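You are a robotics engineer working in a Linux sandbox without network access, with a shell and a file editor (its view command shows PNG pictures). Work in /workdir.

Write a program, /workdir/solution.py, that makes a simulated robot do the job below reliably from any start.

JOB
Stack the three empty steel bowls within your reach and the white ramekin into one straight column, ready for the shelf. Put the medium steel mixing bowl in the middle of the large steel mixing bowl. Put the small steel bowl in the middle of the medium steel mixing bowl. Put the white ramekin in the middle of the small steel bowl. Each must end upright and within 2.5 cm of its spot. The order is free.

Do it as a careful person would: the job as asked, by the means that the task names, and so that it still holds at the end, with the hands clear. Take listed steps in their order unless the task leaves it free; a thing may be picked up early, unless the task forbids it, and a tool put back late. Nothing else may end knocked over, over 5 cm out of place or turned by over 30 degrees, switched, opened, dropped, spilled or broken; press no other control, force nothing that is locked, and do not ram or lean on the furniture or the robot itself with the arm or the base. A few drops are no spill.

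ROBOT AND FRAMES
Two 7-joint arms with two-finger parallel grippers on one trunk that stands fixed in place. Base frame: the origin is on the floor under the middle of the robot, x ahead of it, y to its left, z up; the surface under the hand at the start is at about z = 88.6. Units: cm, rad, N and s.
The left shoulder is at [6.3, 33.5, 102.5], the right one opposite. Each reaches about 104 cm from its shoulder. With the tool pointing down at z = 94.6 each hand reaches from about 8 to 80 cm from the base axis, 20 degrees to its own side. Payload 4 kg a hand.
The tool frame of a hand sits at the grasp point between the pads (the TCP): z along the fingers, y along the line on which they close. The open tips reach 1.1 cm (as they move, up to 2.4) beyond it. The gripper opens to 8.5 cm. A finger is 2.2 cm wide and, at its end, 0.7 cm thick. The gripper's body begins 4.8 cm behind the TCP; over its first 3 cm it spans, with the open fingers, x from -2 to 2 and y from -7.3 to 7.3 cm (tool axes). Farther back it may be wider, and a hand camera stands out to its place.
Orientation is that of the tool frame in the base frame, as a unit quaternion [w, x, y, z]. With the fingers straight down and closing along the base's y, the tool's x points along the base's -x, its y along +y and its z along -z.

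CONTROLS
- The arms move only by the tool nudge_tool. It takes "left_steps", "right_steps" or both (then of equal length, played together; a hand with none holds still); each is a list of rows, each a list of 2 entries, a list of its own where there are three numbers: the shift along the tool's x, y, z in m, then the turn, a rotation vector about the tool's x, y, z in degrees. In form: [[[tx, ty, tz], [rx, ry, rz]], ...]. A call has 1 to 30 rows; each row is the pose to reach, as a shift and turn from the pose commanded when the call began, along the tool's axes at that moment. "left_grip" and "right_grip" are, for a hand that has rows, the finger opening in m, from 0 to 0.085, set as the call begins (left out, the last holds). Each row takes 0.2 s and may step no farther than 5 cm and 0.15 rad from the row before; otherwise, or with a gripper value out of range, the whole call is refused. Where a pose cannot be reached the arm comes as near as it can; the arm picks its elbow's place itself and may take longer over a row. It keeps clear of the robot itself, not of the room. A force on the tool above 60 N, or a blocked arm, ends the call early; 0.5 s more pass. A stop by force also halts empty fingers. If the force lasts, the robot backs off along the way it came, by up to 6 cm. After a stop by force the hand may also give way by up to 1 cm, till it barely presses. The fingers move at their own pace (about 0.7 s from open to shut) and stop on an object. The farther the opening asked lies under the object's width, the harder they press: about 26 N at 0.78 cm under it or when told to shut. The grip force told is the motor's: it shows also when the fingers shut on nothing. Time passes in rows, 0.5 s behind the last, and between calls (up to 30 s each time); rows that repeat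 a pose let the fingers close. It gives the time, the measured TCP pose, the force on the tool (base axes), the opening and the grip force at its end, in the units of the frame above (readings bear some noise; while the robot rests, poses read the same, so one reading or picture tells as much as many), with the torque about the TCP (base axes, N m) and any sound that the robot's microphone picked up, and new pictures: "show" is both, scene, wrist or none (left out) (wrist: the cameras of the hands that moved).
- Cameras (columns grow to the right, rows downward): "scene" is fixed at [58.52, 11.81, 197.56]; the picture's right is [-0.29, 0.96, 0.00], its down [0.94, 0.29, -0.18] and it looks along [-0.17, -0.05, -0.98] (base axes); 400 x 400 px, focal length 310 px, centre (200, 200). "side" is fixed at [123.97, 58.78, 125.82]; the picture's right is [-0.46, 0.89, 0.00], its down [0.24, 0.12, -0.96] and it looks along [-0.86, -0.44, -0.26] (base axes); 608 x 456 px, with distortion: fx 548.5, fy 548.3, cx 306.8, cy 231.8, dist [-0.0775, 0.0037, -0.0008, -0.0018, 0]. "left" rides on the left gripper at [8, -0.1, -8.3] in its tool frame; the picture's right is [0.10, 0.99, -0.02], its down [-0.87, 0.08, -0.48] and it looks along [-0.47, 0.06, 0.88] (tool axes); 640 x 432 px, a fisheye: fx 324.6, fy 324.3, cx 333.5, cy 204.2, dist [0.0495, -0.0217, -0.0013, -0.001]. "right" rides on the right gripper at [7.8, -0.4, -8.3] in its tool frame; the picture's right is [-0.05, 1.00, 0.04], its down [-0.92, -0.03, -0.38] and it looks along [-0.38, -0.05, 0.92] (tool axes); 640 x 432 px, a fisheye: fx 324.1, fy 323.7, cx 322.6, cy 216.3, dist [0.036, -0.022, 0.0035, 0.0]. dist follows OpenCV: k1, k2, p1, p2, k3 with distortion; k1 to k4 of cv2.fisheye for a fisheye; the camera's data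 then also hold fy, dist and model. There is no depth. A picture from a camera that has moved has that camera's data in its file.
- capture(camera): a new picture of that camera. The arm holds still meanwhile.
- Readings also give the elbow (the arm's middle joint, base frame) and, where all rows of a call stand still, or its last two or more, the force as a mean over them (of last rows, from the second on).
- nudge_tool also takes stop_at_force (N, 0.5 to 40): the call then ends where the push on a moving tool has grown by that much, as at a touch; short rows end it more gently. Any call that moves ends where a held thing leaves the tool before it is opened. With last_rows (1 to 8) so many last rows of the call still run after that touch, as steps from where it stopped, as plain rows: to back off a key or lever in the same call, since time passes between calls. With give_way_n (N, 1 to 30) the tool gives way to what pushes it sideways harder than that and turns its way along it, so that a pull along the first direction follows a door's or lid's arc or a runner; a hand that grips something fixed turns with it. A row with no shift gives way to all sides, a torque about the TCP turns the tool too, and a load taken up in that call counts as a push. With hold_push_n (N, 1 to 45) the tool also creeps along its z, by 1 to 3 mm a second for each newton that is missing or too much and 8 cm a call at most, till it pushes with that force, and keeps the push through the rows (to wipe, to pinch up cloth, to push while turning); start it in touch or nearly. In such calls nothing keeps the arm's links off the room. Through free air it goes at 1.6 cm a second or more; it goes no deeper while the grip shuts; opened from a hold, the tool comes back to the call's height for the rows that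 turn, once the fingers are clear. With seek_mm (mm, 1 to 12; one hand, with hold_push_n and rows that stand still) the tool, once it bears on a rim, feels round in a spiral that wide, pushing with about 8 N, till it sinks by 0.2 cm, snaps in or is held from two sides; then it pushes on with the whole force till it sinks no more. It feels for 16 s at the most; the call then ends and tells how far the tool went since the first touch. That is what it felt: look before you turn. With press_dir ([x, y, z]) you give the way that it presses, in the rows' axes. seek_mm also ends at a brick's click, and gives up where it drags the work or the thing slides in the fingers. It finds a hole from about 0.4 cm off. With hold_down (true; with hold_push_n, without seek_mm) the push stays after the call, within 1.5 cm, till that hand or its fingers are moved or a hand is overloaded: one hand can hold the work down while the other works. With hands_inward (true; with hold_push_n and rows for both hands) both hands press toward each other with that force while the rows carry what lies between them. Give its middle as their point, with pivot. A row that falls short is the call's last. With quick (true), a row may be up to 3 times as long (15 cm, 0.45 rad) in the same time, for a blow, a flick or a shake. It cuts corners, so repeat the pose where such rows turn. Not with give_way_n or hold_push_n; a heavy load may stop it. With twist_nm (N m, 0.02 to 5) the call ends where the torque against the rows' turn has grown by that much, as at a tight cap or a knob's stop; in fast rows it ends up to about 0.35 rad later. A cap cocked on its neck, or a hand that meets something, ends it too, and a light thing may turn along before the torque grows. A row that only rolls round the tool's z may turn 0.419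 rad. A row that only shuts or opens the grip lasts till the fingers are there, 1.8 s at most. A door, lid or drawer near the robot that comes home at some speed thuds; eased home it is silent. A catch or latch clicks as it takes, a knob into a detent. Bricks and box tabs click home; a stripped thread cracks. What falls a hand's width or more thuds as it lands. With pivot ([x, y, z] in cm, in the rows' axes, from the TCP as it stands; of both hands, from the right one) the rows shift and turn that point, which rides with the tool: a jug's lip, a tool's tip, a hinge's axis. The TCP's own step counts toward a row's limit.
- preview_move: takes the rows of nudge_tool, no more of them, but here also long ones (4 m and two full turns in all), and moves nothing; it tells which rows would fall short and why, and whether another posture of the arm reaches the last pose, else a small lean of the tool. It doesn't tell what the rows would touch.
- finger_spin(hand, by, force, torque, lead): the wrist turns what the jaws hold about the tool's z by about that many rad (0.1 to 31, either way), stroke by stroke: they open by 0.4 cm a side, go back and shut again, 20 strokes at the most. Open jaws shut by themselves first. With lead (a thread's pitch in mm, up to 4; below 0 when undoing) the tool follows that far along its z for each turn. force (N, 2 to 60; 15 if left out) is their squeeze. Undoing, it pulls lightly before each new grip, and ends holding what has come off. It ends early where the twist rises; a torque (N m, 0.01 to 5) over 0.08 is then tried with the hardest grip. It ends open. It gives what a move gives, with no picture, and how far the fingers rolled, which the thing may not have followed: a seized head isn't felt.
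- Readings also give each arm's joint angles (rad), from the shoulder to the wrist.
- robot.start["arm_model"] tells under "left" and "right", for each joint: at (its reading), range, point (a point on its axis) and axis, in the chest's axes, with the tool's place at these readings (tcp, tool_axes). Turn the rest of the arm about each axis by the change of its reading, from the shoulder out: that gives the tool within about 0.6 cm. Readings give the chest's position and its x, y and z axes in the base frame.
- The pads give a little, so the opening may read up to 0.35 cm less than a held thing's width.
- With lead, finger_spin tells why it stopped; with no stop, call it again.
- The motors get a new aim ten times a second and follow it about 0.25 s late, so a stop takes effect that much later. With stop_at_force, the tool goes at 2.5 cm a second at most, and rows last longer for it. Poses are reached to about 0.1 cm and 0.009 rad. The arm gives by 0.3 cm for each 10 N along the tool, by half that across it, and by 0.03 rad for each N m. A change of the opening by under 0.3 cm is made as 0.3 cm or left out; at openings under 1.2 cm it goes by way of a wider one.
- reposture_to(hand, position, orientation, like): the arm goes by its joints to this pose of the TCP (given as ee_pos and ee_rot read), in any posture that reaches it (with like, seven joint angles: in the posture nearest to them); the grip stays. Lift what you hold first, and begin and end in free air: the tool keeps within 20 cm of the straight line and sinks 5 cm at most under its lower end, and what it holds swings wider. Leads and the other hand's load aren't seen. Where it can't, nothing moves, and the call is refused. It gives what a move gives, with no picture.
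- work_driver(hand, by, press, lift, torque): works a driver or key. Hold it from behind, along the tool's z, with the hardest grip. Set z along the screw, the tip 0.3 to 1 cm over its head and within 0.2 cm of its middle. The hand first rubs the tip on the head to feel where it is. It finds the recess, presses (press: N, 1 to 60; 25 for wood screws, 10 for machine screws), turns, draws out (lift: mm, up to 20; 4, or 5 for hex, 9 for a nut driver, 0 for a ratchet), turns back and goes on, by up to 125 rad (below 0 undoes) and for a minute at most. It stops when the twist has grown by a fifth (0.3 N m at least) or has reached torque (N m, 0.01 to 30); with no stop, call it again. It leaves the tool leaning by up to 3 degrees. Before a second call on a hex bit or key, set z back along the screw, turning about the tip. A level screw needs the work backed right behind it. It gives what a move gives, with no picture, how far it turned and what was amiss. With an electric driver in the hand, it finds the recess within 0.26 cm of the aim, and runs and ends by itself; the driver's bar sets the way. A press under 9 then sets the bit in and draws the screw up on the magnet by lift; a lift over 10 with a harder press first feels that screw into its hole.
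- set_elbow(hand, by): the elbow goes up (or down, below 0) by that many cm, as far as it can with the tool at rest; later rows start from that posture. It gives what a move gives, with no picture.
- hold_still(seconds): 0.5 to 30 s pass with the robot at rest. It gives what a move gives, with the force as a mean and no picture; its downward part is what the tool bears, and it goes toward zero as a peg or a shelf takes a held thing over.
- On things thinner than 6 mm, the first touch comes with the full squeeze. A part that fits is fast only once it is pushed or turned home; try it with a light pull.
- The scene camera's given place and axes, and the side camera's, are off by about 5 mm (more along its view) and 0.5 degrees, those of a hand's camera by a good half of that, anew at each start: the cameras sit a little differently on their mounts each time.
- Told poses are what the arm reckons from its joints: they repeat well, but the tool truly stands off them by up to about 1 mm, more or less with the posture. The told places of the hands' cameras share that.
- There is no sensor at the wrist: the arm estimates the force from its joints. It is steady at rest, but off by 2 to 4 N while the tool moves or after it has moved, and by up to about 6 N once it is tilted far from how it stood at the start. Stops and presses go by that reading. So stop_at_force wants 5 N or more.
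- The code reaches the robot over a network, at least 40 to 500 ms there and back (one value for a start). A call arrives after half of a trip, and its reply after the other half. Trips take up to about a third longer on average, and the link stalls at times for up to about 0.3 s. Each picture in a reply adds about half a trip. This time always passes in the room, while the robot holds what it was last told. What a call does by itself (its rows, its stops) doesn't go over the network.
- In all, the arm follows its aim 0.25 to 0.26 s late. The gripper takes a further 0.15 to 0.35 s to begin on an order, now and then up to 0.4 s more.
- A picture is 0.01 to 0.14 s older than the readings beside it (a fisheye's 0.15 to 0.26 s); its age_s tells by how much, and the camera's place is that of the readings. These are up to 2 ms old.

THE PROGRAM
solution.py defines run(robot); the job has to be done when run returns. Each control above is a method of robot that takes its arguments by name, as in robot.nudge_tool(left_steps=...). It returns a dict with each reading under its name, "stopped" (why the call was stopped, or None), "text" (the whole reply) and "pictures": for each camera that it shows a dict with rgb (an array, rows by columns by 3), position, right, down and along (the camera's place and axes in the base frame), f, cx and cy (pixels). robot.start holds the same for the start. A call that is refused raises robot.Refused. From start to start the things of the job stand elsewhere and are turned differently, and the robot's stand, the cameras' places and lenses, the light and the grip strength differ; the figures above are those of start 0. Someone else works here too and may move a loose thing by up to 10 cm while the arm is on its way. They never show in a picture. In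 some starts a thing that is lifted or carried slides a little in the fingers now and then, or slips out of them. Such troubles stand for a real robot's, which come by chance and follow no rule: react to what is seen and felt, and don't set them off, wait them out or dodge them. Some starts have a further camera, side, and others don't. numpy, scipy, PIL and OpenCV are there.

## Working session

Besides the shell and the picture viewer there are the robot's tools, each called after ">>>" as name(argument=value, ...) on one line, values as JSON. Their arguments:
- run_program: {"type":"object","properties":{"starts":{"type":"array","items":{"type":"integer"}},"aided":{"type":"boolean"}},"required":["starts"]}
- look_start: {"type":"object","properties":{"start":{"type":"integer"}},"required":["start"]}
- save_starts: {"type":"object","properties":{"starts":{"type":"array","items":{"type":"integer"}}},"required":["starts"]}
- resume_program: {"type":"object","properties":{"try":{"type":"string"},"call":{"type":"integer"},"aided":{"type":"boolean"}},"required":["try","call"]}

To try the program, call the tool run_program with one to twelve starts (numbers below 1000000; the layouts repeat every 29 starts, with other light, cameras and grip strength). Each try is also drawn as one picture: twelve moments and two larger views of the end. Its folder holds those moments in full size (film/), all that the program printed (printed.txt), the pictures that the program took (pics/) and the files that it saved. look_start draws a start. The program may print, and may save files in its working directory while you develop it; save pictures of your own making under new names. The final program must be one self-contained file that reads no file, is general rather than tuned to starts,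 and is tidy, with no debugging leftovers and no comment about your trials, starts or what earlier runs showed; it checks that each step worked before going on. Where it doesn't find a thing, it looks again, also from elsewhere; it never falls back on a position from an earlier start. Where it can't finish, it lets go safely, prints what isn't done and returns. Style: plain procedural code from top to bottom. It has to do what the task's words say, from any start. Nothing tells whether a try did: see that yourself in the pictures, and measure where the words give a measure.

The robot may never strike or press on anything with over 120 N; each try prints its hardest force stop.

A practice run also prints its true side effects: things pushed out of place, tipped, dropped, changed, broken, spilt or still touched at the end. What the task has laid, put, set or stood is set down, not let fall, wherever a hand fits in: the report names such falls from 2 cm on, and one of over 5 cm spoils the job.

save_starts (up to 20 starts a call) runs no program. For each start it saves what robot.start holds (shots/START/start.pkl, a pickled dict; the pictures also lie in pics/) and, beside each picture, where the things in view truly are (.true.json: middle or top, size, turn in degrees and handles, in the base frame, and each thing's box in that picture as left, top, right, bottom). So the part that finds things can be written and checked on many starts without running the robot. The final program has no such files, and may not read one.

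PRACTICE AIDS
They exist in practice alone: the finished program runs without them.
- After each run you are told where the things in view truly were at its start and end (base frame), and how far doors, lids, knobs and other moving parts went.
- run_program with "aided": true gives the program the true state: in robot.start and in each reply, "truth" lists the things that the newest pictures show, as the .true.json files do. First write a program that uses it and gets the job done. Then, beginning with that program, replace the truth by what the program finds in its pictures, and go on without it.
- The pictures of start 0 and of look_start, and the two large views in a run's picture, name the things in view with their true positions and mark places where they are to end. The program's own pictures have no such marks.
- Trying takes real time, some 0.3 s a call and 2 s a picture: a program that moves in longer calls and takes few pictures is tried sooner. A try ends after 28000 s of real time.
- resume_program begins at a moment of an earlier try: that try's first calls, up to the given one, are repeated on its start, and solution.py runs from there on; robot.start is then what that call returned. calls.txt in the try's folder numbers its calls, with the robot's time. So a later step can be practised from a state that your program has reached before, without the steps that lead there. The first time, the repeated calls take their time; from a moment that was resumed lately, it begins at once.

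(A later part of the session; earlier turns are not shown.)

View /workdir/pics/a.png

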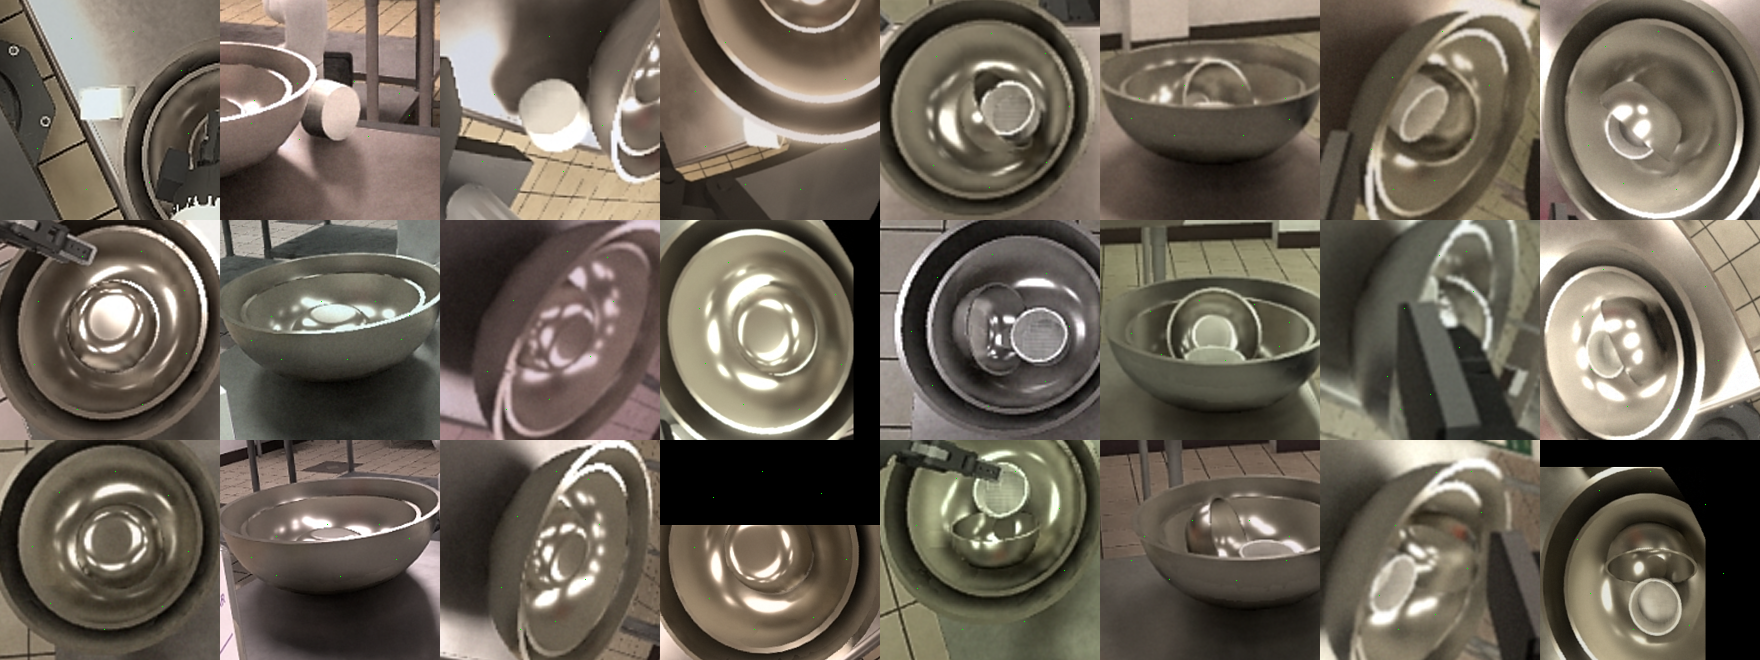

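```bash
cd /workdir && cat build.sh && cat src/a_head.py src/b_see.py
```

```text
cat src/a_head.py src/b_see.py src/c_move.py src/d_job.py > core.py
if [ "$1" = final ]; then cp core.py solution.py; else cat core.py src/hook.py $2 > solution.py; fi
python3 -c "import core"
"""Nest the medium bowl, the small bowl and the ramekin in the large bowl.

Each thing is found by fitting the circular band of its rim to the edges in all cameras. It is
pinched by its wall, measured again in the hand, centred over its base and set down by touch.
Lengths are in cm and angles in rad, in the base frame.
"""
from collections import namedtuple
from itertools import product
from types import SimpleNamespace

import cv2
import numpy as np
from scipy.linalg import block_diag
from scipy.spatial import cKDTree
from scipy.spatial.transform import Rotation

# Nominal radii of the rim band and of the foot, and the height; the true scale is measured.
Shape = namedtuple("Shape", "outer inner foot height")
SHAPES = {
    "large bowl": Shape(16.97, 16.13, 6.8, 11.6),
    "medium bowl": Shape(13.47, 12.78, 5.5, 8.9),
    "small bowl": Shape(6.92, 6.52, 2.8, 5.5),
    "ramekin": Shape(4.28, 3.86, 4.1, 4.2),
}
NAMES = list(SHAPES)                   # from the bottom of the column to its top

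# How a thing is pinched: the radius of the pinch at the rim, the fingers' lean, the TCP's depth
# under the rim and the opening to come with. The slim pinch is for a thing close to another.
Pinch = namedtuple("Pinch", "radius lean depth opening")
DEEP_PINCHES = {
    "medium bowl": Pinch(12.5, 0.38, 1.8, 5.0),
    "small bowl": Pinch(6.5, 0.30, 0.5, 4.0),
    "ramekin": Pinch(3.9, 0.05, -0.2, 3.6),
}
SLIM_PINCHES = {
    "medium bowl": Pinch(12.0, 0.10, -0.3, 2.6),
    "small bowl": Pinch(6.3, 0.15, -0.4, 2.4),
    "ramekin": Pinch(3.7, 0.05, -0.6, 2.2),
}

# How a thing is set down: its foot's height over that of its base, and how far the pinched side
# is tipped up meanwhile to keep the knuckles off the base's rim.
Seating = namedtuple("Seating", "height tip")
SEATINGS = {
    "medium bowl": Seating(0.4, 0.14),
    "small bowl": Seating(0.4, 0.12),
    "ramekin": Seating(1.3, 0.0),
}

Rim = namedtuple("Rim", "centre axis scale")
Fit = namedtuple("Fit", "support rim errors covariance")
Pose = namedtuple("Pose", "position axes")
Grip = namedtuple("Grip", "cost hand pinch bearing side")

HANDS = {"left": 1, "right": -1}       # sign of y on that hand's side
CAMERAS = {"scene": 1.0, "side": 1.0, "left": 0.6, "right": 0.6}   # relative mounting error
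UP = np.array([0.0, 0.0, 1.0])
ROUGH_COUNTER_Z = 89.0                 # only seeds the first search
WORK_AREA = ((20.0, -55.0), (100.0, 58.0))
SHARED_AREA = ((36.0, -15.0), (62.0, 24.0))                        # what both hands reach well
EDGE_BINS = 12
TRACK_SUPPORT = 0.25                   # confirms a thing where it is expected
FIND_SUPPORT = 0.35                    # finds a thing in a new place
MAX_OFFSET = 1.7                       # from the middle of the base, for a thing to count as placed
MAX_TILT = 0.16
MAX_SAG = 0.25                         # of a thing in the fingers
MAX_STRETCH = 71.5                     # from shoulder to wrist
FINGERTIP = 2.4                        # beyond the TCP, when shut
HOVER_HEIGHT = 24.0                    # of an empty hand over the counter
WATCH_HEIGHT = 35.0
MAX_TRANSFERS = 20


# ---------------------------------------------------------------- geometry

def unit(bearing):
    return np.array([np.cos(bearing), np.sin(bearing), 0.0])


def bearing_of(vector):
    return np.arctan2(vector[1], vector[0])


def wrap(angle):
    return (angle + np.pi) % (2 * np.pi) - np.pi


def gap(a, b):
    """Horizontal distance between points."""
    return np.hypot(a[..., 0] - b[..., 0], a[..., 1] - b[..., 1])


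def tilt_of(axis):
    return np.arccos(np.clip(axis[2], -1, 1))


def turn(rotvec):
    return Rotation.from_rotvec(rotvec).as_matrix()


def swing(axis):
    """Rotation vector of the shortest turn from straight up to the axis."""
    return tilt_of(axis) * unit(bearing_of(axis) + np.pi / 2)


def circle(centre, axis, radius, count):
    """Points round one circle, or round many if centre and axis are arrays of rows."""
    first = np.cross(axis, np.where(np.abs(axis[..., :1]) < 0.8, [1.0, 0, 0], [0, 1.0, 0]))
    first /= np.linalg.norm(first, axis=-1, keepdims=True)
    second = np.cross(axis, first)
    angles = np.linspace(0, 2 * np.pi, count, endpoint=False)[:, None]
    return centre[..., None, :] + radius * (np.cos(angles) * first[..., None, :]
                                            + np.sin(angles) * second[..., None, :])


def band(name, rim):
    """Points on the outer and on the inner edge of a rim."""
    shape = SHAPES[name]
    return np.array([circle(rim.centre, rim.axis, radius * rim.scale, 60)
                     for radius in (shape.outer, shape.inner)])


def shell(name, rim, rings=10, count=72):
    """Points all over a thing's wall, from the rim down to the foot."""
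    shape = SHAPES[name]
    return np.concatenate([
        circle(rim.centre - rim.axis * rim.scale * shape.height * np.sin(t), rim.axis,
               rim.scale * (shape.foot + (shape.inner - shape.foot) * np.cos(t)), count)
        for t in np.linspace(0, np.pi / 2, rings)], -2)


def other_walls(world, name):
    return [shell(other, rim) for other, rim in world.rims.items() if other != name]


def foot_of(name, rim):
    return rim.centre - rim.axis * rim.scale * SHAPES[name].height


def bottom_of(name, rim):
    return shell(name, rim)[:, 2].min()


def rims_apart(name, a, b):
    """About the farthest that a point moves from one pose of a rim to another."""
    return (np.linalg.norm(a.centre - b.centre, axis=-1)
            + SHAPES[name].inner * np.linalg.norm(a.axis - b.axis, axis=-1))


def area_points(area, step, z):
    (x0, y0), (x1, y1) = area
    return np.stack(np.meshgrid(np.arange(x0, x1, step), np.arange(y0, y1, step), z), -1).reshape(-1, 3)


def rim_in_base(rim, pose):
    return Rim(pose.position + pose.axes @ rim.centre, pose.axes @ rim.axis, rim.scale)


def rim_in_tool(rim, pose):
    return Rim((rim.centre - pose.position) @ pose.axes, rim.axis @ pose.axes, rim.scale)


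def shifted(pose, shift):
    return Pose(pose.position + shift, pose.axes)


def at_height(pose, z):
    return shifted(pose, (z - pose.position[2]) * UP)


def drawn_back(pose, distance):
    return shifted(pose, -distance * pose.axes[:, 2])


def tool_axes(heading, lean):
    """Axes of a tool that points down with its camera toward the heading, then turned by lean."""
    return turn(lean) @ np.column_stack([unit(heading), unit(heading - np.pi / 2), -UP])


# ---------------------------------------------------------------- finding rims in pictures

def project(view, points):
    """Pixel places of points, for pinhole, distorted and fisheye cameras."""
    rays = points - view["position"]
    x, y, z = rays @ view["right"], rays @ view["down"], rays @ view["along"]
    z = np.maximum(z, 0.5 * np.hypot(x, y) + 1e-6)
    k = view.get("dist")
    if view.get("model") == "fisheye":
        r = np.hypot(x, y) + 1e-9
        t = np.arctan2(r, z)
        stretch = t * np.polyval([k[3], k[2], k[1], k[0], 1], t * t) / r
        u, v = x * stretch, y * stretch
    else:
        u, v = x / z, y / z
        if k is not None:
            r2 = np.minimum(u * u + v * v, 1.5)
            stretch = np.polyval([k[4], k[1], k[0], 1], r2)
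            u, v = (u * stretch + 2 * k[2] * u * v + k[3] * (r2 + 2 * u * u),
                    v * stretch + 2 * k[3] * u * v + k[2] * (r2 + 2 * v * v))
    return np.stack([view["cx"] + view["f"] * u, view["cy"] + view.get("fy", view["f"]) * v], -1)


def pixel_index(view, pixels):
    """Rows and columns of pixel places, and whether they lie in the picture."""
    last = np.array(view["rgb"].shape[1::-1]) - 1
    whole = np.rint(pixels).astype(int)
    kept = np.clip(whole, 0, last)
    return kept[..., 1], kept[..., 0], (whole == kept).all(-1)


def make_view(camera, picture):
    """Add to a picture, for each edge direction, the distance to the nearest such edge."""
    rgb = picture["rgb"]
    image = cv2.GaussianBlur(np.sqrt(rgb.astype(np.float32) + 30), (0, 0), 1.0)
    image = image @ np.float32([[1 / 3, 0.5, 0.25], [1 / 3, -0.5, 0.25], [1 / 3, 0, -0.5]])
    gx, gy = cv2.Scharr(image, -1, 1, 0), cv2.Scharr(image, -1, 0, 1)
    straight, slanted = (gx * gx - gy * gy).sum(2), 2 * (gx * gy).sum(2)
    direction = 0.5 * np.arctan2(slanted, straight)
    strength = np.sqrt(np.hypot(straight, slanted))
    grain = np.percentile(strength[(rgb.max(2) > 25) & (rgb.min(2) < 235)], 30)
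    strength = np.minimum(100 * strength / max(grain, 1e-3), 20000)
    edges = cv2.Canny((strength * np.cos(direction)).astype(np.int16),
                      (strength * np.sin(direction)).astype(np.int16), 180, 380, L2gradient=True) > 0
    step = np.pi / EDGE_BINS
    distances = [cv2.distanceTransform(
        np.uint8(~(edges & (np.cos(2 * (direction - i * step)) > np.cos(2 * step)))), cv2.DIST_L2, 3)
        for i in range(EDGE_BINS)]
    first = 6 * list(CAMERAS).index(camera)
    return dict(picture, distances=np.array(distances), mount=slice(first, first + 6))


def zoom(view, points):
    """Pixels per cm at the points."""
    return view["f"] / np.linalg.norm(points - view["position"], axis=-1)


def facing(view, centre, axis):
    """1 where the view looks well into a rim, falling to 0 where it sees it edge-on."""
    return np.clip(4 * ((view["position"] - centre) * axis).sum(-1) * zoom(view, centre) / view["f"], 0, 1)


def camera_axes(view):
    return np.column_stack([view["right"], view["down"], view["along"]])


def corrected(view, errors):
    """The view with its estimated mounting error, a shift and a turn in its own axes, taken out."""
    axes, error = camera_axes(view), errors[view["mount"]]
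    right, down, along = (axes @ turn(-error[3:])).T
    return dict(view, position=view["position"] - axes @ error[:3], right=right, down=down, along=along)


def mount_jacobian(view, points, gradient):
    """Turn a gradient by the points' places into one by the camera's mounting error."""
    axes = camera_axes(view)
    return np.concatenate([gradient @ axes, np.cross(points - view["position"], gradient) @ axes], -1)


def across_sight(view, point):
    ray = point - view["position"]
    return circle(np.zeros(3), ray / np.linalg.norm(ray), 1, 4)[:2]


def slop(world, view, point):
    """How far the still unknown part of a camera's mounting error may displace the point."""
    jacobian = mount_jacobian(view, point, across_sight(view, point))
    return np.sqrt(np.trace(jacobian @ world.covariance[view["mount"], view["mount"]] @ jacobian.T) / 2)


def outline(view, rings):
    """Pixel places of rings of points, with the outline's normals and their direction bins."""
    pixels = project(view, rings)
    tangent = np.roll(pixels, -1, -2) - np.roll(pixels, 1, -2)
    angle = np.arctan2(tangent[..., 0], -tangent[..., 1])
    bins = np.rint(angle * EDGE_BINS / np.pi).astype(int) % EDGE_BINS
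    return pixels, angle, bins


def edge_distance(view, pixels, bins):
    rows, columns, inside = pixel_index(view, pixels)
    return np.where(inside, view["distances"][bins, rows, columns], 1e3)


def rough_scores(world, name, centres, axes):
    """Score many rims at once: edges along a circle count for it, edges across it against."""
    radius = (SHAPES[name].outer + SHAPES[name].inner) / 2
    total = np.zeros(len(centres))
    for part in np.array_split(np.arange(len(centres)), len(centres) // 2000 + 1):
        rings = circle(centres[part], axes[part], radius, 32)
        for view in world.views:
            pixels, _, bins = outline(corrected(view, world.errors), rings)
            reach = (1.0 + slop(world, view, centres[0])) * zoom(view, rings)
            along, across = (np.maximum(1 - edge_distance(view, pixels, b) / reach, 0).mean(-1)
                             for b in (bins, (bins + EDGE_BINS // 2) % EDGE_BINS))
            total[part] += facing(view, centres[part], axes[part]) * np.maximum(along - 0.6 * across, 0) ** 1.5
    return total


def best_shift(view, rings, extent):
    """The shift across the line of sight that lays the rings best on one picture's edges."""
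    grid = np.mgrid[-1:1:15j, -1:1:15j].reshape(2, -1).T
    shifts = extent * grid @ across_sight(view, rings.mean((0, 1)))
    pixels, _, bins = outline(view, rings + shifts[:, None, None])
    near = np.maximum(1 - edge_distance(view, pixels, bins) / (1.5 + 0.2 * zoom(view, rings)), 0)
    return shifts[np.argmax(near.mean((1, 2)) - 0.04 * (grid ** 2).sum(1))]


def match_edges(view, rings, reach):
    """Match ring points to edges within reach (cm) along the outline's normals.

    Gives each point's miss (px), its gradient by the point's place, and whether it has an edge.
    """
    pixels, angle, bins = outline(view, rings)
    normal = np.stack([np.cos(angle), np.sin(angle)], -1)
    steps = np.arange(-12, 12.1, 0.5)
    probes = np.rint(pixels[..., None, :] + steps[:, None] * normal[..., None, :])
    distance = edge_distance(view, probes, bins[..., None])
    choice = np.argmin(distance + 0.2 * np.abs(steps), -1)[..., None]
    misses = ((probes - pixels[..., None, :]) * normal[..., None, :]).sum(-1)
    miss = np.take_along_axis(misses, choice, -1)[..., 0]
    found = ((np.take_along_axis(distance, choice, -1)[..., 0] < 1)
             & (np.abs(miss) < 1.1 + reach * zoom(view, rings)))
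    gradient = np.stack([((project(view, rings + 0.01 * e) - pixels) * normal).sum(-1) / 0.01
                         for e in np.eye(3)], -1)
    return miss, gradient, found


def is_hidden(world, name, view, points):
    """Which of a thing's points lie behind the wall of another thing."""
    walls = np.vstack([np.empty((0, 3))] + other_walls(world, name)) - view["position"]
    rays = points - view["position"]
    lengths = np.linalg.norm(rays, axis=-1, keepdims=True)
    along = rays @ walls.T / lengths
    return (((walls ** 2).sum(1) - along ** 2 < 0.8 ** 2) & (along > 0) & (along < lengths - 1)).any(-1)


def air_under(world, name, rim):
    """How high a thing hangs over the counter or the larger bowls; also for arrays of rims."""
    points = shell(name, rim, 4, 16)
    floor = np.full(points.shape[:-1], world.counter_z)
    for other in NAMES[:NAMES.index(name)]:
        if other in world.rims and not is_held(world, other):
            bowl, shape = world.rims[other], SHAPES[other]
            out = (gap(points, bowl.centre) / bowl.scale - shape.foot) / (shape.inner - shape.foot)
            wall = bowl.centre[2] - bowl.scale * shape.height * np.sqrt(1 - np.clip(out, 0, 1) ** 2)
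            over = (out < 1) & (gap(rim.centre, bowl.centre) < shape.inner)[..., None]
            floor = np.where(over, np.maximum(floor, wall), floor)
    return (points[..., 2] - floor).min(-1)


def implausibility(world, name, rim):
    """A penalty for a thing that would be sunk into its support, or would float without a hand."""
    if not world.rims:
        return 0.0
    air = air_under(world, name, rim)
    floating = 0 if is_held(world, name) else np.clip(air - 1.5, 0, 1.5)
    return 0.15 * max(-air - 0.8, 0) + 0.1 * floating


def fit_rim(world, name, guess):
    """Fit a rim's place and tilt together with the cameras' mounting errors and the things' scales.

    The state holds those errors, then the rim's shift and turn, then a small free shift per view.
    The support tells how much of the outline the views agree on.
    """
    count, size = len(world.errors), 6 * len(CAMERAS) + NAMES.index(name)
    place, tilt = slice(count, count + 3), slice(count + 3, count + 6)
    spread = np.repeat([2.0, 0.06] + [0.12] * len(world.views), 3)
    prior = np.concatenate([world.errors, 0 * spread])
    stiffness = block_diag(np.linalg.inv(world.covariance), np.diag(spread ** -2))
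    state, rim = prior, guess._replace(scale=1 + prior[size])
    hidden = [is_hidden(world, name, corrected(view, state), band(name, rim).mean(0)) for view in world.views]
    for step, reach in enumerate((0.5, 0.4, 0.3, 0.2, 0.2, 0.12, 0.12, 0.08)):
        rings = band(name, rim)
        spokes = rings - rim.centre
        information, pull, shares = stiffness.copy(), stiffness @ (prior - state), []
        for i, view in enumerate(corrected(view, state) for view in world.views):
            own = slice(tilt.stop + 3 * i, tilt.stop + 3 * i + 3)
            lead = best_shift(view, rings, 0.5 + 2 * slop(world, view, rim.centre)) if step == 0 else 0 * UP
            miss, gradient, found = match_edges(view, rings + state[own] + lead, reach)
            found &= np.roll(found, 1, -1) & np.roll(found, -1, -1) & ~hidden[i]
            shares.append(facing(view, rim.centre, rim.axis) * found.mean() / (1 - 0.7 * hidden[i].mean()))
            jacobian = np.zeros(miss.shape + state.shape)
            jacobian[..., view["mount"]] = mount_jacobian(view, rings, gradient)
            jacobian[..., size] = (spokes * gradient).sum(-1)
            jacobian[..., place] = jacobian[..., own] = gradient
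            jacobian[..., tilt] = np.cross(spokes, gradient)
            noise = 1.2 + 0.1 * zoom(view, rings)
            weight = np.clip(shares[-1] / 0.2 - 0.75, 0, 1) / (noise ** 2 + miss ** 2)
            weighted = jacobian[found].T * weight[found]
            information += weighted @ jacobian[found]
            pull += weighted @ (miss + gradient @ lead)[found]
        state = state + np.linalg.solve(information, pull)
        rim = Rim(guess.centre + state[place], turn(state[tilt]) @ guess.axis, 1 + state[size])
    surprise = np.sqrt((state - prior) @ stiffness @ (state - prior))
    support = (np.sort(shares)[-3:] @ [0.25, 0.5, 0.3] - 0.05 * max(surprise - 4, 0)
               - implausibility(world, name, rim))
    return Fit(support, rim, state[:count], np.linalg.inv(information)[:count, :count])


def search_rim(world, name, centres, axes, tries):
    """The best of the fits that start from the most promising of many candidate circles."""
    scores = rough_scores(world, name, centres, axes)
    fits = []
    for _ in range(tries):
        best = np.argmax(scores)
        guess = Rim(centres[best], axes[best], 1.0)
        fits.append(fit_rim(world, name, guess))
        scores[rims_apart(name, Rim(centres, axes, 1.0), guess) < 2] = -1
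    return max(fits, key=lambda fit: fit.support)


def search_upright(world, name):
    """Search the whole work area for the thing standing on the counter or in a bowl."""
    centres = area_points(WORK_AREA, 1, world.counter_z + SHAPES[name].height + np.array([0.0, 1.8]))
    return search_rim(world, name, centres, np.tile(UP, (len(centres), 1)), 6)


def search_tilted(world, name):
    """Search round the thing's last place for it lying aslant on the counter or in a bowl."""
    centres, axes = [], []
    for _ in range(60):
        places = world.rims[name].centre + world.random.normal(size=(5000, 3)) * world.random.uniform(2, 12)
        axes.append(turn(world.random.normal(size=(5000, 3)) * world.random.uniform(0.1, 0.6)) @ UP)
        centres.append(places - np.outer(air_under(world, name, Rim(places, axes[-1], 1.0)) - 0.4, UP))
    return search_rim(world, name, np.vstack(centres), np.vstack(axes), 12)


def search_held(world, name):
    """Search for the held thing, which may have turned about the pinch point or slid a little."""
    guess, pinch = world.rims[name], tool_pose(world, world.held.hand).position
    scatter = world.random.uniform(0.2, 1, (20000, 1)) * world.random.normal(size=(2, 20000, 3))
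    turns = turn(0.25 * scatter[0])
    return search_rim(world, name, pinch + turns @ (guess.centre - pinch) + 0.6 * scatter[1], turns @ guess.axis, 5)


def red_things(world):
    """Points of the space over the counter taken up by red things, such as tumblers and jar caps."""
    (x0, y0), (x1, y1) = WORK_AREA
    grid = np.stack(np.meshgrid(np.arange(x0, x1), np.arange(y0, y1 + 20),
                                world.counter_z + np.arange(4.0, 28.0, 1.5)), -1)
    seen, red = np.zeros((2,) + grid.shape[:-1], int)
    for view in world.views:
        rgb = view["rgb"].astype(int)
        mask = rgb[..., 0] > 1.7 * rgb[..., 1:].max(-1) + 10
        rows, columns, inside = pixel_index(view, project(corrected(view, world.errors), grid))
        seen += inside
        red += inside & mask[rows, columns]
    solid = (red >= 3) | ((red == 2) & (seen == 2))
    return grid[np.cumsum(solid[..., ::-1], -1)[..., ::-1] > 0]


def locate(world, name):
    """The fit of a thing to the newest pictures, with a preference for its last place, or None."""
    fits = [search_held(world, name) if is_held(world, name) else search_upright(world, name)]
    last = world.rims.get(name)

    def margin(fit):
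        expected = last and rims_apart(name, fit.rim, last) < 1.3
        return fit.support - (TRACK_SUPPORT if expected else FIND_SUPPORT)

    if last:
        level = tilt_of(last.axis) < 0.1 and not is_held(world, name)
        fits.append(fit_rim(world, name, last._replace(axis=UP) if level else last))
    if name in world.unsettled:
        fits.append(search_tilted(world, name))
    best = max(fits, key=lambda fit: fit.support + margin(fit))
    return best if margin(best) > 0 else None


def look(world):
    """Take pictures with all cameras and update the rims; world.seen names those confirmed."""
    world.views = [make_view(camera, world.robot.capture(camera=camera)["pictures"][camera])
                   for camera in CAMERAS if camera in world.robot.start["pictures"]]
    world.seen = set()
    if world.held:
        world.rims[world.held.name] = rim_in_base(world.held.rim, tool_pose(world, world.held.hand))
    for name in NAMES:
        fit = locate(world, name)
        if fit:
            world.rims[name] = fit.rim
            world.seen.add(name)
        if fit and fit.support > FIND_SUPPORT:
            world.errors, world.covariance = fit.errors, fit.covariance + 0.002 * first_covariance()
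            if name == NAMES[0]:
                world.counter_z = foot_of(name, fit.rim)[2]
    world.unsettled -= world.seen
    if world.held:
        world.held.rim = rim_in_tool(world.rims[world.held.name], tool_pose(world, world.held.hand))


def first_covariance():
    """Uncertainty of the cameras' mounts and of the things' scales before anything is seen."""
    mounts = np.outer(list(CAMERAS.values()), np.repeat([0.5, 0.009], 3))
    return np.diag(np.append(mounts, [0.03] * len(NAMES)) ** 2)
```

```bash
cd /workdir && cat src/c_move.py src/d_job.py
```

```text
# ---------------------------------------------------------------- moving the arms

def tool_pose(world, hand):
    axes = Rotation.from_quat(np.roll(world.readings[hand + "_ee_rot"], -1)).as_matrix()
    return Pose(np.array(world.readings[hand + "_ee_pos"], float), axes)


def is_held(world, name):
    return bool(world.held) and world.held.name == name


def measure_arm(start, hand):
    model = start["arm_model"][hand]
    points = np.array(model["point"] + [model["tcp"]])
    upper, fore, tool = np.linalg.norm(np.diff(points[1::2], axis=0), axis=1)
    shoulder = np.append(points[0, :2], points[1, 2]) + start["chest position"]
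    return SimpleNamespace(shoulder=shoulder, upper=upper, fore=fore, tool=tool,
                           sense=np.sign(model["axis"][0][2]))


def wrist_offset(arm, pose):
    return drawn_back(pose, arm.tool).position - arm.shoulder


def posture(arm, pose):
    """Approximate joint angles for a pose, with the elbow straight above the line to the wrist."""
    wrist = wrist_offset(arm, pose)
    elbow = np.arccos(np.clip((wrist @ wrist - arm.upper ** 2 - arm.fore ** 2)
                              / (2 * arm.upper * arm.fore), -1, 1))
    shoulder = (tilt_of(wrist / np.linalg.norm(wrist))
                - np.arctan2(arm.fore * np.sin(elbow), arm.upper + arm.fore * np.cos(elbow)))
    rest = (turn(bearing_of(wrist) * UP) @ turn([0, shoulder + elbow, 0])).T @ pose.axes
    return [arm.sense * bearing_of(wrist), shoulder, 0.0, elbow, -arm.sense * bearing_of(rest[:, 2]),
            tilt_of(rest[:, 2]), arm.sense * bearing_of(rest[2])]


def strain(arm, pose):
    """A cost that grows toward the arm's limits and is infinite beyond them."""
    stretch = np.linalg.norm(wrist_offset(arm, pose))
    bend, roll = np.abs(posture(arm, pose)[5:])
    used = np.array([(stretch - 62) / (MAX_STRETCH + 0.5 - 62), (36 - stretch) / 9,
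                     (bend - 1.7) / 0.3, (roll - 1.7) / 0.8])
    return np.inf if used.max() > 1 else 4 * (np.maximum(used, 0) ** 2).sum()


def within_reach(arm, pose):
    """The pose, moved level toward the shoulder as far as is needed to reach it."""
    wrist = wrist_offset(arm, pose)
    excess = np.hypot(*wrist[:2]) - np.sqrt(max(MAX_STRETCH ** 2 - wrist[2] ** 2, 0))
    return shifted(pose, -max(excess, 0) * unit(bearing_of(wrist)))


def path_between(arm, start, goal, shares, pivot):
    """Poses that carry the pivot (tool axes) straight, without rolling the wrist past its stop."""
    ends = []
    for pose in (start, goal):
        lean, plane = swing(-pose.axes[:, 2]), bearing_of(wrist_offset(arm, pose))
        heading = plane + wrap(bearing_of(turn(-lean) @ pose.axes[:, 0]) - plane)
        ends.append(np.concatenate([pose.position + pose.axes @ pivot, [heading], lean]))
    blends = ends[0] + np.outer(shares, ends[1] - ends[0])
    frames = [tool_axes(blend[3], blend[4:]) for blend in blends]
    return [Pose(blend[:3] - axes @ pivot, axes) for blend, axes in zip(blends, frames)]


def pose_error(a, b):
    return np.linalg.norm(a.position - b.position), Rotation.from_matrix(a.axes.T @ b.axes).magnitude()


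def is_at(world, hand, pose):
    distance, angle = pose_error(tool_pose(world, hand), pose)
    return distance < 1.2 and angle < 0.08


def is_pinching(world, hand):
    return 0.1 < world.readings[hand + "_width"] < 3.0 and "left the tool" not in str(world.readings["stopped"])


def nudge(world, hand, poses, **options):
    """Play poses as the rows of one call; tells whether the hand came to the last, with its load."""
    here = tool_pose(world, hand)
    rows = [[((pose.position - here.position) @ here.axes / 100).tolist(),
             np.degrees(Rotation.from_matrix(here.axes.T @ pose.axes).as_rotvec()).tolist()]
            for pose in poses]
    world.readings.update(world.robot.nudge_tool(**{hand + "_steps": rows}, **options))
    if world.held and world.held.hand == hand and not is_pinching(world, hand):
        world.rims[world.held.name] = rim_in_base(world.held.rim, tool_pose(world, hand))
        world.unsettled.add(world.held.name)
        world.held = None
        return False
    return not world.readings["stopped"] and is_at(world, hand, poses[-1])


def move(world, hand, goal, speed=20.0, pivot=0 * UP, **options):
    """Go to a pose with a soft start and stop (speed in cm/s); tells whether the hand arrived."""
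    arm, start = world.arms[hand], tool_pose(world, hand)
    sketch = path_between(arm, start, goal, np.linspace(0, 1, 11), pivot)
    distance, angle = 10 * np.max([pose_error(a, b) for a, b in zip(sketch, sketch[1:])], 0)
    count = int(max(distance / (0.2 * speed), angle / (0.07 if world.held else 0.12))) + 1
    paces = np.convolve(np.ones(count), np.ones(3 if speed > 3 else 1))
    poses = path_between(arm, start, goal, np.cumsum(paces) / paces.sum(), pivot)
    return all(nudge(world, hand, poses[i:i + 30], **options) for i in range(0, len(poses), 30))


def set_opening(world, hand, opening):
    nudge(world, hand, [tool_pose(world, hand)], **{hand + "_grip": min(opening, 8.5) / 100})


def rise(world, hand, height):
    """Bring the hand up to at least this height over the counter."""
    here = tool_pose(world, hand)
    if here.position[2] < world.counter_z + height - 1:
        move(world, hand, within_reach(world.arms[hand], at_height(here, world.counter_z + height)))


def watch(world, hand, x, y):
    """Hold a hand high at x and at y to its own side, with its camera on the work area."""
    sign = HANDS[hand]
    position = np.array([x, sign * y, world.counter_z + WATCH_HEIGHT])
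    pose = Pose(position, tool_axes(sign * np.pi / 4, 0.85 * unit(-sign * np.pi / 4 - np.pi / 2)))
    like = posture(world.arms[hand], pose)
    if is_at(world, hand, pose):
        return
    rise(world, hand, HOVER_HEIGHT)
    joints = world.readings[hand + "_joint angles"]
    regular = np.abs(np.subtract(joints, posture(world.arms[hand], tool_pose(world, hand)))).max() < 0.8
    if regular and abs(joints[6]) < 2.7 and move(world, hand, pose):
        return
    rise(world, hand, WATCH_HEIGHT)
    try:
        world.readings.update(world.robot.reposture_to(
            hand=hand, position=position.tolist(), like=[float(angle) for angle in like],
            orientation=np.roll(Rotation.from_matrix(pose.axes).as_quat(), 1).tolist()))
    except world.robot.Refused:
        move(world, hand, pose)


# ---------------------------------------------------------------- choosing grips

def base_of(name):
    return NAMES[NAMES.index(name) - 1]


def seat_of(world, name):
    """Where the thing's rim will be once it stands in the middle of its base."""
    scale = world.rims[name].scale
    floor = foot_of(base_of(name), world.rims[base_of(name)])
    return Rim(floor + (SEATINGS[name].height + SHAPES[name].height) * scale * UP, UP, scale)


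def tipped(name, rim, bearing):
    """An upright rim, rocked on the edge of its foot so that the side at the bearing is up."""
    rock = turn(SEATINGS[name].tip * unit(bearing - np.pi / 2))
    edge = foot_of(name, rim) - SHAPES[name].foot * unit(bearing)
    return Rim(edge + rock @ (rim.centre - edge), rock @ UP, rim.scale)


def pinch_pose(rim, grip):
    """The tool astride the wall at the grip's bearing, with the camera to the grip's side."""
    tilted, tangent = turn(swing(rim.axis)), unit(grip.bearing + np.pi / 2)
    axes = tilted @ tool_axes(grip.bearing + grip.side * np.pi / 2, grip.pinch.lean * tangent)
    edge = rim.centre + grip.pinch.radius * rim.scale * tilted @ unit(grip.bearing)
    return drawn_back(Pose(edge, axes), -grip.pinch.depth)


def arrival(world, name, seat, grip):
    """The rim and the tool as the thing touches its seat, pinched on the side toward the shoulder."""
    bearing = bearing_of(world.arms[grip.hand].shoulder - seat.centre)
    rim = tipped(name, seat, bearing)
    return rim, pinch_pose(rim, grip._replace(bearing=bearing))


def hand_spheres(opening):
    """The gripper and its camera as spheres in tool axes: x, y, z, radius."""
    half = opening / 2
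    finger = ((half + 0.4, 1.6, 0.6), (half + 0.7, 0.0, 0.8), (half + 2.2, -2.8, 1.2),
              (half / 2 + 3.7, -5.0, 1.6), (half / 4 + 4.8, -7.5, 1.9))
    return np.array([[0, side * y, z, radius] for side in (1, -1) for y, z, radius in finger]
                    + [[8.5, 0, -9.5, 3.0], [-4.5, 0, -11, 2.5], [0, 0, -11, 4.5], [0, 0, -19, 5.0]])


def obstacles(world, name):
    """A search tree of points on everything but the named thing."""
    return cKDTree(np.vstack([world.clutter] + other_walls(world, name)))


def clearance(world, tree, pose, opening):
    """Least distance from the hand, on its way in to the pose, to the obstacles and the counter."""
    spheres = hand_spheres(opening)
    centres = np.array([drawn_back(pose, back).position + spheres[:, :3] @ pose.axes.T for back in (0, 2, 4)])
    return (np.minimum(tree.query(centres)[0], centres[..., 2] - world.counter_z + 3) - spheres[:, 3]).min()


def plan_grip(world, name, seat):
    """The best hand and place on the rim to take the thing to the seat, or None."""
    rim, tree = world.rims[name], obstacles(world, name)
    grips = []
    for hand, side, (pinch, cost), away in product(
            HANDS, (1, -1), ((DEEP_PINCHES[name], 0), (SLIM_PINCHES[name], 12)), np.radians(range(-180, 180, 15))):
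        arm = world.arms[hand]
        grip = Grip(cost, hand, pinch, bearing_of(arm.shoulder - rim.centre) + away, side)
        start, end = pinch_pose(rim, grip), arrival(world, name, seat, grip)[1]
        room = clearance(world, tree, start, pinch.opening)
        cost += 0.5 * away ** 2 + max(4 - room, 0) ** 2 + 30 * max(0.5 - room, 0)
        cost += max(strain(arm, pose) for pose in (start, drawn_back(start, 6), shifted(start, 7 * UP),
                                                  within_reach(arm, at_height(start, world.counter_z + HOVER_HEIGHT))))
        cost += max(strain(arm, shifted(end, lift * UP)) for lift in (0, SHAPES[base_of(name)].height + 1))
        cost += 4 * sum(max(1 - pose_error(start, failed)[1], 0) for failed in world.failures[name])
        grips.append(grip._replace(cost=cost))
    return min(grips) if np.isfinite(min(grips).cost) else None


def free_spot(world, name):
    """Where the thing's rim would be on the roomiest piece of counter that both hands reach."""
    scale = world.rims[name].scale
    spots = area_points(SHARED_AREA, 2, world.counter_z + SHAPES[name].height * scale)
    room = np.min([obstacles(world, name).query(spots)[0]]
                  + [gap(spots, rim.centre) - SHAPES[other].outer
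                     for other, rim in world.rims.items() if other != name], 0)
    merit = np.minimum(room - SHAPES[name].outer, 7) - 0.05 * gap(spots, spots.mean(0))
    return Rim(spots[np.argmax(merit)], UP, scale)


# ---------------------------------------------------------------- the steps of the job

def survey(world):
    """Look with both hands held high, from several places if need be; tells if all was found."""
    found = set()
    for x, y in ((36, 42), (42, 24), (52, 36), (34, 55)):
        for hand in HANDS:
            watch(world, hand, x, y)
        look(world)
        world.seen = found = found | world.seen
        world.unsettled = set(world.rims) - found
        if len(found) == len(NAMES):
            world.clutter = red_things(world)
            return True
    return False


def stays(world, name):
    """Look again; tells whether the thing is still about where it was."""
    before = world.rims[name].centre
    look(world)
    return name in world.seen and np.linalg.norm(world.rims[name].centre - before) < 2


def pick(world, name, grip):
    """Come down on the rim in stages, looking at each, and pinch it; tells whether it is held."""
    hand, short = grip.hand, grip.pinch.depth + FINGERTIP + 2
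    hover = at_height(drawn_back(pinch_pose(world.rims[name], grip), short), world.counter_z + HOVER_HEIGHT)
    if not (move(world, hand, within_reach(world.arms[hand], hover), **{hand + "_grip": grip.pinch.opening / 100})
            and stays(world, name)
            and move(world, hand, drawn_back(pinch_pose(world.rims[name], grip), short), speed=5, stop_at_force=10)
            and stays(world, name)):
        return False
    pose = pinch_pose(world.rims[name], grip)
    if not (move(world, hand, drawn_back(pose, short - 1), speed=5)
            and move(world, hand, pose, speed=2.5, stop_at_force=8)):
        return False
    set_opening(world, hand, 0)
    if not is_pinching(world, hand):
        set_opening(world, hand, grip.pinch.opening)
        return False
    rim = rim_in_tool(world.rims[name], pose)
    world.held = SimpleNamespace(name=name, hand=hand, rim=rim, first_rim=rim)
    return True


def hold_is_sound(held):
    """Tells whether the held thing has neither sagged nor slid far toward the fingertips."""
    edges = [band(held.name, rim)[1] for rim in (held.first_rim, held.rim)]
    first, now = (FINGERTIP - edge[np.argmin(np.linalg.norm(edge, axis=1)), 2] for edge in edges)
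    return now > 0.55 * first and held.rim.axis @ held.first_rim.axis > np.cos(MAX_SAG)


def with_bottom_at(held, pose, z):
    """The pose, raised or lowered so that the held thing's lowest point is at z."""
    return shifted(pose, (z - bottom_of(held.name, rim_in_base(held.rim, pose))) * UP)


def seating_pose(world, grip, spot):
    """The tool pose that sets the thing, as it now sits in the fingers, in its base or on a spot."""
    held = world.held
    rim, pose = arrival(world, held.name, spot or seat_of(world, held.name), grip)
    twist = np.cross(pose.axes @ held.rim.axis, rim.axis)
    axes = turn(twist * MAX_SAG / max(np.linalg.norm(twist), MAX_SAG)) @ pose.axes
    pose = Pose(foot_of(held.name, rim) - axes @ foot_of(held.name, held.rim), axes)
    return with_bottom_at(held, pose, bottom_of(held.name, rim))


def carry(world, pose, speed, **options):
    """Move the held thing with its middle on a straight line; tells whether it arrived in the hand."""
    return bool(world.held) and move(world, world.held.hand, pose, speed, world.held.rim.centre, **options)


def carry_above(world, pose, z, speed):
    """Bring the held thing above the pose, with its lowest point at z."""
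    held = world.held
    return bool(held) and carry(world, within_reach(world.arms[held.hand], with_bottom_at(held, pose, z)), speed)


def carrying_height(world, name, seat):
    """The z at which the thing's bottom clears the large bowl and the clutter on its way."""
    way = np.linspace(world.rims[name].centre, seat.centre, 30)
    near = gap(world.clutter[:, None], way).min(1) < SHAPES[name].outer + 1
    return 3 + world.clutter[near, 2].max(initial=world.rims[NAMES[0]].centre[2])


def lift(world, name, z):
    """Ease the held thing out from under any overhanging rim, then raise its bottom to z."""
    rim, pose = world.rims[name], tool_pose(world, world.held.hand)
    for other, bowl in world.rims.items():
        overlap = SHAPES[name].outer + SHAPES[other].outer + 0.5 - gap(rim.centre, bowl.centre)
        if overlap > 0 and bowl.centre[2] > rim.centre[2] + 1 and not lies_in(world, name, other):
            pose = shifted(pose, overlap * unit(bearing_of(rim.centre - bowl.centre)) + UP)
            carry(world, pose, 3)
    return carry_above(world, pose, z, 8)


def touch_down(world, pose):
    """Lower the held thing slowly through the pose; tells whether it came to rest near it."""
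    if carry(world, shifted(pose, 1.2 * UP), 2.5, stop_at_force=8):
        carry(world, shifted(pose, -2.5 * UP), 0.8, stop_at_force=5)
    return (bool(world.held and world.readings["stopped"])
            and tool_pose(world, world.held.hand).position[2] < pose.position[2] + 2.2)


def place(world, grip, spot, z):
    """Carry the held thing over and lower it in stages, looking at each; tells whether it rests."""
    name = world.held.name
    if not carry_above(world, seating_pose(world, grip, spot), z, 14):
        return False
    look(world)
    pose = seating_pose(world, grip, spot)
    if not (carry(world, shifted(pose, (SHAPES[base_of(name)].height + 1) * UP), 5, stop_at_force=9)
            and carry(world, shifted(pose, 2.5 * UP), 5, stop_at_force=9)):
        return False
    look(world)
    final = seating_pose(world, grip, spot)
    return gap(final.position, pose.position) < 2.5 and touch_down(world, final)


def deliver(world, name, grip, spot):
    """Set the held thing down in its base, or on the spot if given; tells whether it rests there.

    It goes back to where it stood if it sits badly in the fingers or cannot be placed.
    """
    start, floor = tool_pose(world, grip.hand), bottom_of(name, world.rims[name])
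    z = carrying_height(world, name, spot or seat_of(world, name))
    if lift(world, name, z):
        look(world)
        worth_trying = hold_is_sound(world.held) or len(world.failures[name]) >= 3
        for _ in range(3 if worth_trying else 0):
            if place(world, grip, spot, z):
                return True
            if not carry_above(world, tool_pose(world, grip.hand), z, 8):
                break
    carry_above(world, start, z, 10)
    for _ in range(3):
        if not world.held or touch_down(world, with_bottom_at(world.held, start, floor)):
            break
    return False


def let_go(world, hand):
    """Open a little, draw the fingers off the wall and rise."""
    if world.held:
        world.held = None
        set_opening(world, hand, world.readings[hand + "_width"] + 1)
    move(world, hand, within_reach(world.arms[hand], drawn_back(tool_pose(world, hand), 5.5)), speed=3)
    rise(world, hand, HOVER_HEIGHT)


def transfer(world, name, spot=None):
    """Try once to move a thing to its base or to a spot; tells whether a hand reaches both ends."""
    source, seat = world.rims[name], spot or seat_of(world, name)
    grip = plan_grip(world, name, seat)
    if not grip:
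        return False
    idle = next(hand for hand in HANDS if hand != grip.hand)
    watch(world, idle, 36, max([42] + [HANDS[idle] * rim.centre[1] + 30 for rim in (source, seat)]))
    world.set_down.discard(name)
    if pick(world, name, grip) and deliver(world, name, grip, spot):
        world.set_down.add(name)
        world.rims[name] = spot or seat_of(world, name)
    else:
        world.failures[name].append(pinch_pose(source, grip))
    let_go(world, grip.hand)
    if not world.unsettled:
        look(world)
    return True


def lies_in(world, name, other):
    return gap(world.rims[name].centre, world.rims[other].centre) < SHAPES[other].inner


def is_placed(world, name):
    """Tells whether the thing is seen to stand upright in the middle of its base."""
    if not {name, base_of(name)} <= world.seen:
        return False
    rim, seat = world.rims[name], seat_of(world, name)
    return (gap(foot_of(name, rim), seat.centre) < MAX_OFFSET and tilt_of(rim.axis) < MAX_TILT
            and abs(rim.centre[2] - seat.centre[2]) < 2.5)


def next_thing(world):
    """The lowest thing still to do, or None; one that fell into place is seated again by hand."""
    for name in SEATINGS:
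        if not is_placed(world, name) or (name not in world.set_down and len(world.failures[name]) < 5):
            return name
    return None


def build_column(world):
    """Work from the bottom up, clearing away whatever lies in a bowl before its turn."""
    for _ in range(MAX_TRANSFERS):
        name = next_thing(world)
        if world.unsettled or len(world.seen) < len(NAMES) or not name or name in world.set_down:
            if not survey(world) or not next_thing(world):
                return
            name = next_thing(world)
        in_the_way = [other for other in NAMES[NAMES.index(name) + 1:]
                      if lies_in(world, other, name) or lies_in(world, other, base_of(name))]
        if in_the_way:
            name = max(in_the_way + [name], key=lambda each: foot_of(each, world.rims[each])[2] + NAMES.index(each))
        elif transfer(world, name):
            continue
        if not transfer(world, name, free_spot(world, name)):
            break
    survey(world)


def run(robot):
    world = SimpleNamespace(
        robot=robot, readings=dict(robot.start), arms={hand: measure_arm(robot.start, hand) for hand in HANDS},
        errors=np.zeros(len(first_covariance())), covariance=first_covariance(), random=np.random.default_rng(0),
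        counter_z=ROUGH_COUNTER_Z, clutter=np.empty((0, 3)), views=[], rims={}, held=None,
        seen=set(), unsettled=set(), set_down=set(), failures={name: [] for name in NAMES})
    build_column(world)
    for name in SEATINGS:
        if not is_placed(world, name):
            print(f"Not done: the {name} is not seen to stand in the middle of the {base_of(name)}.")
```

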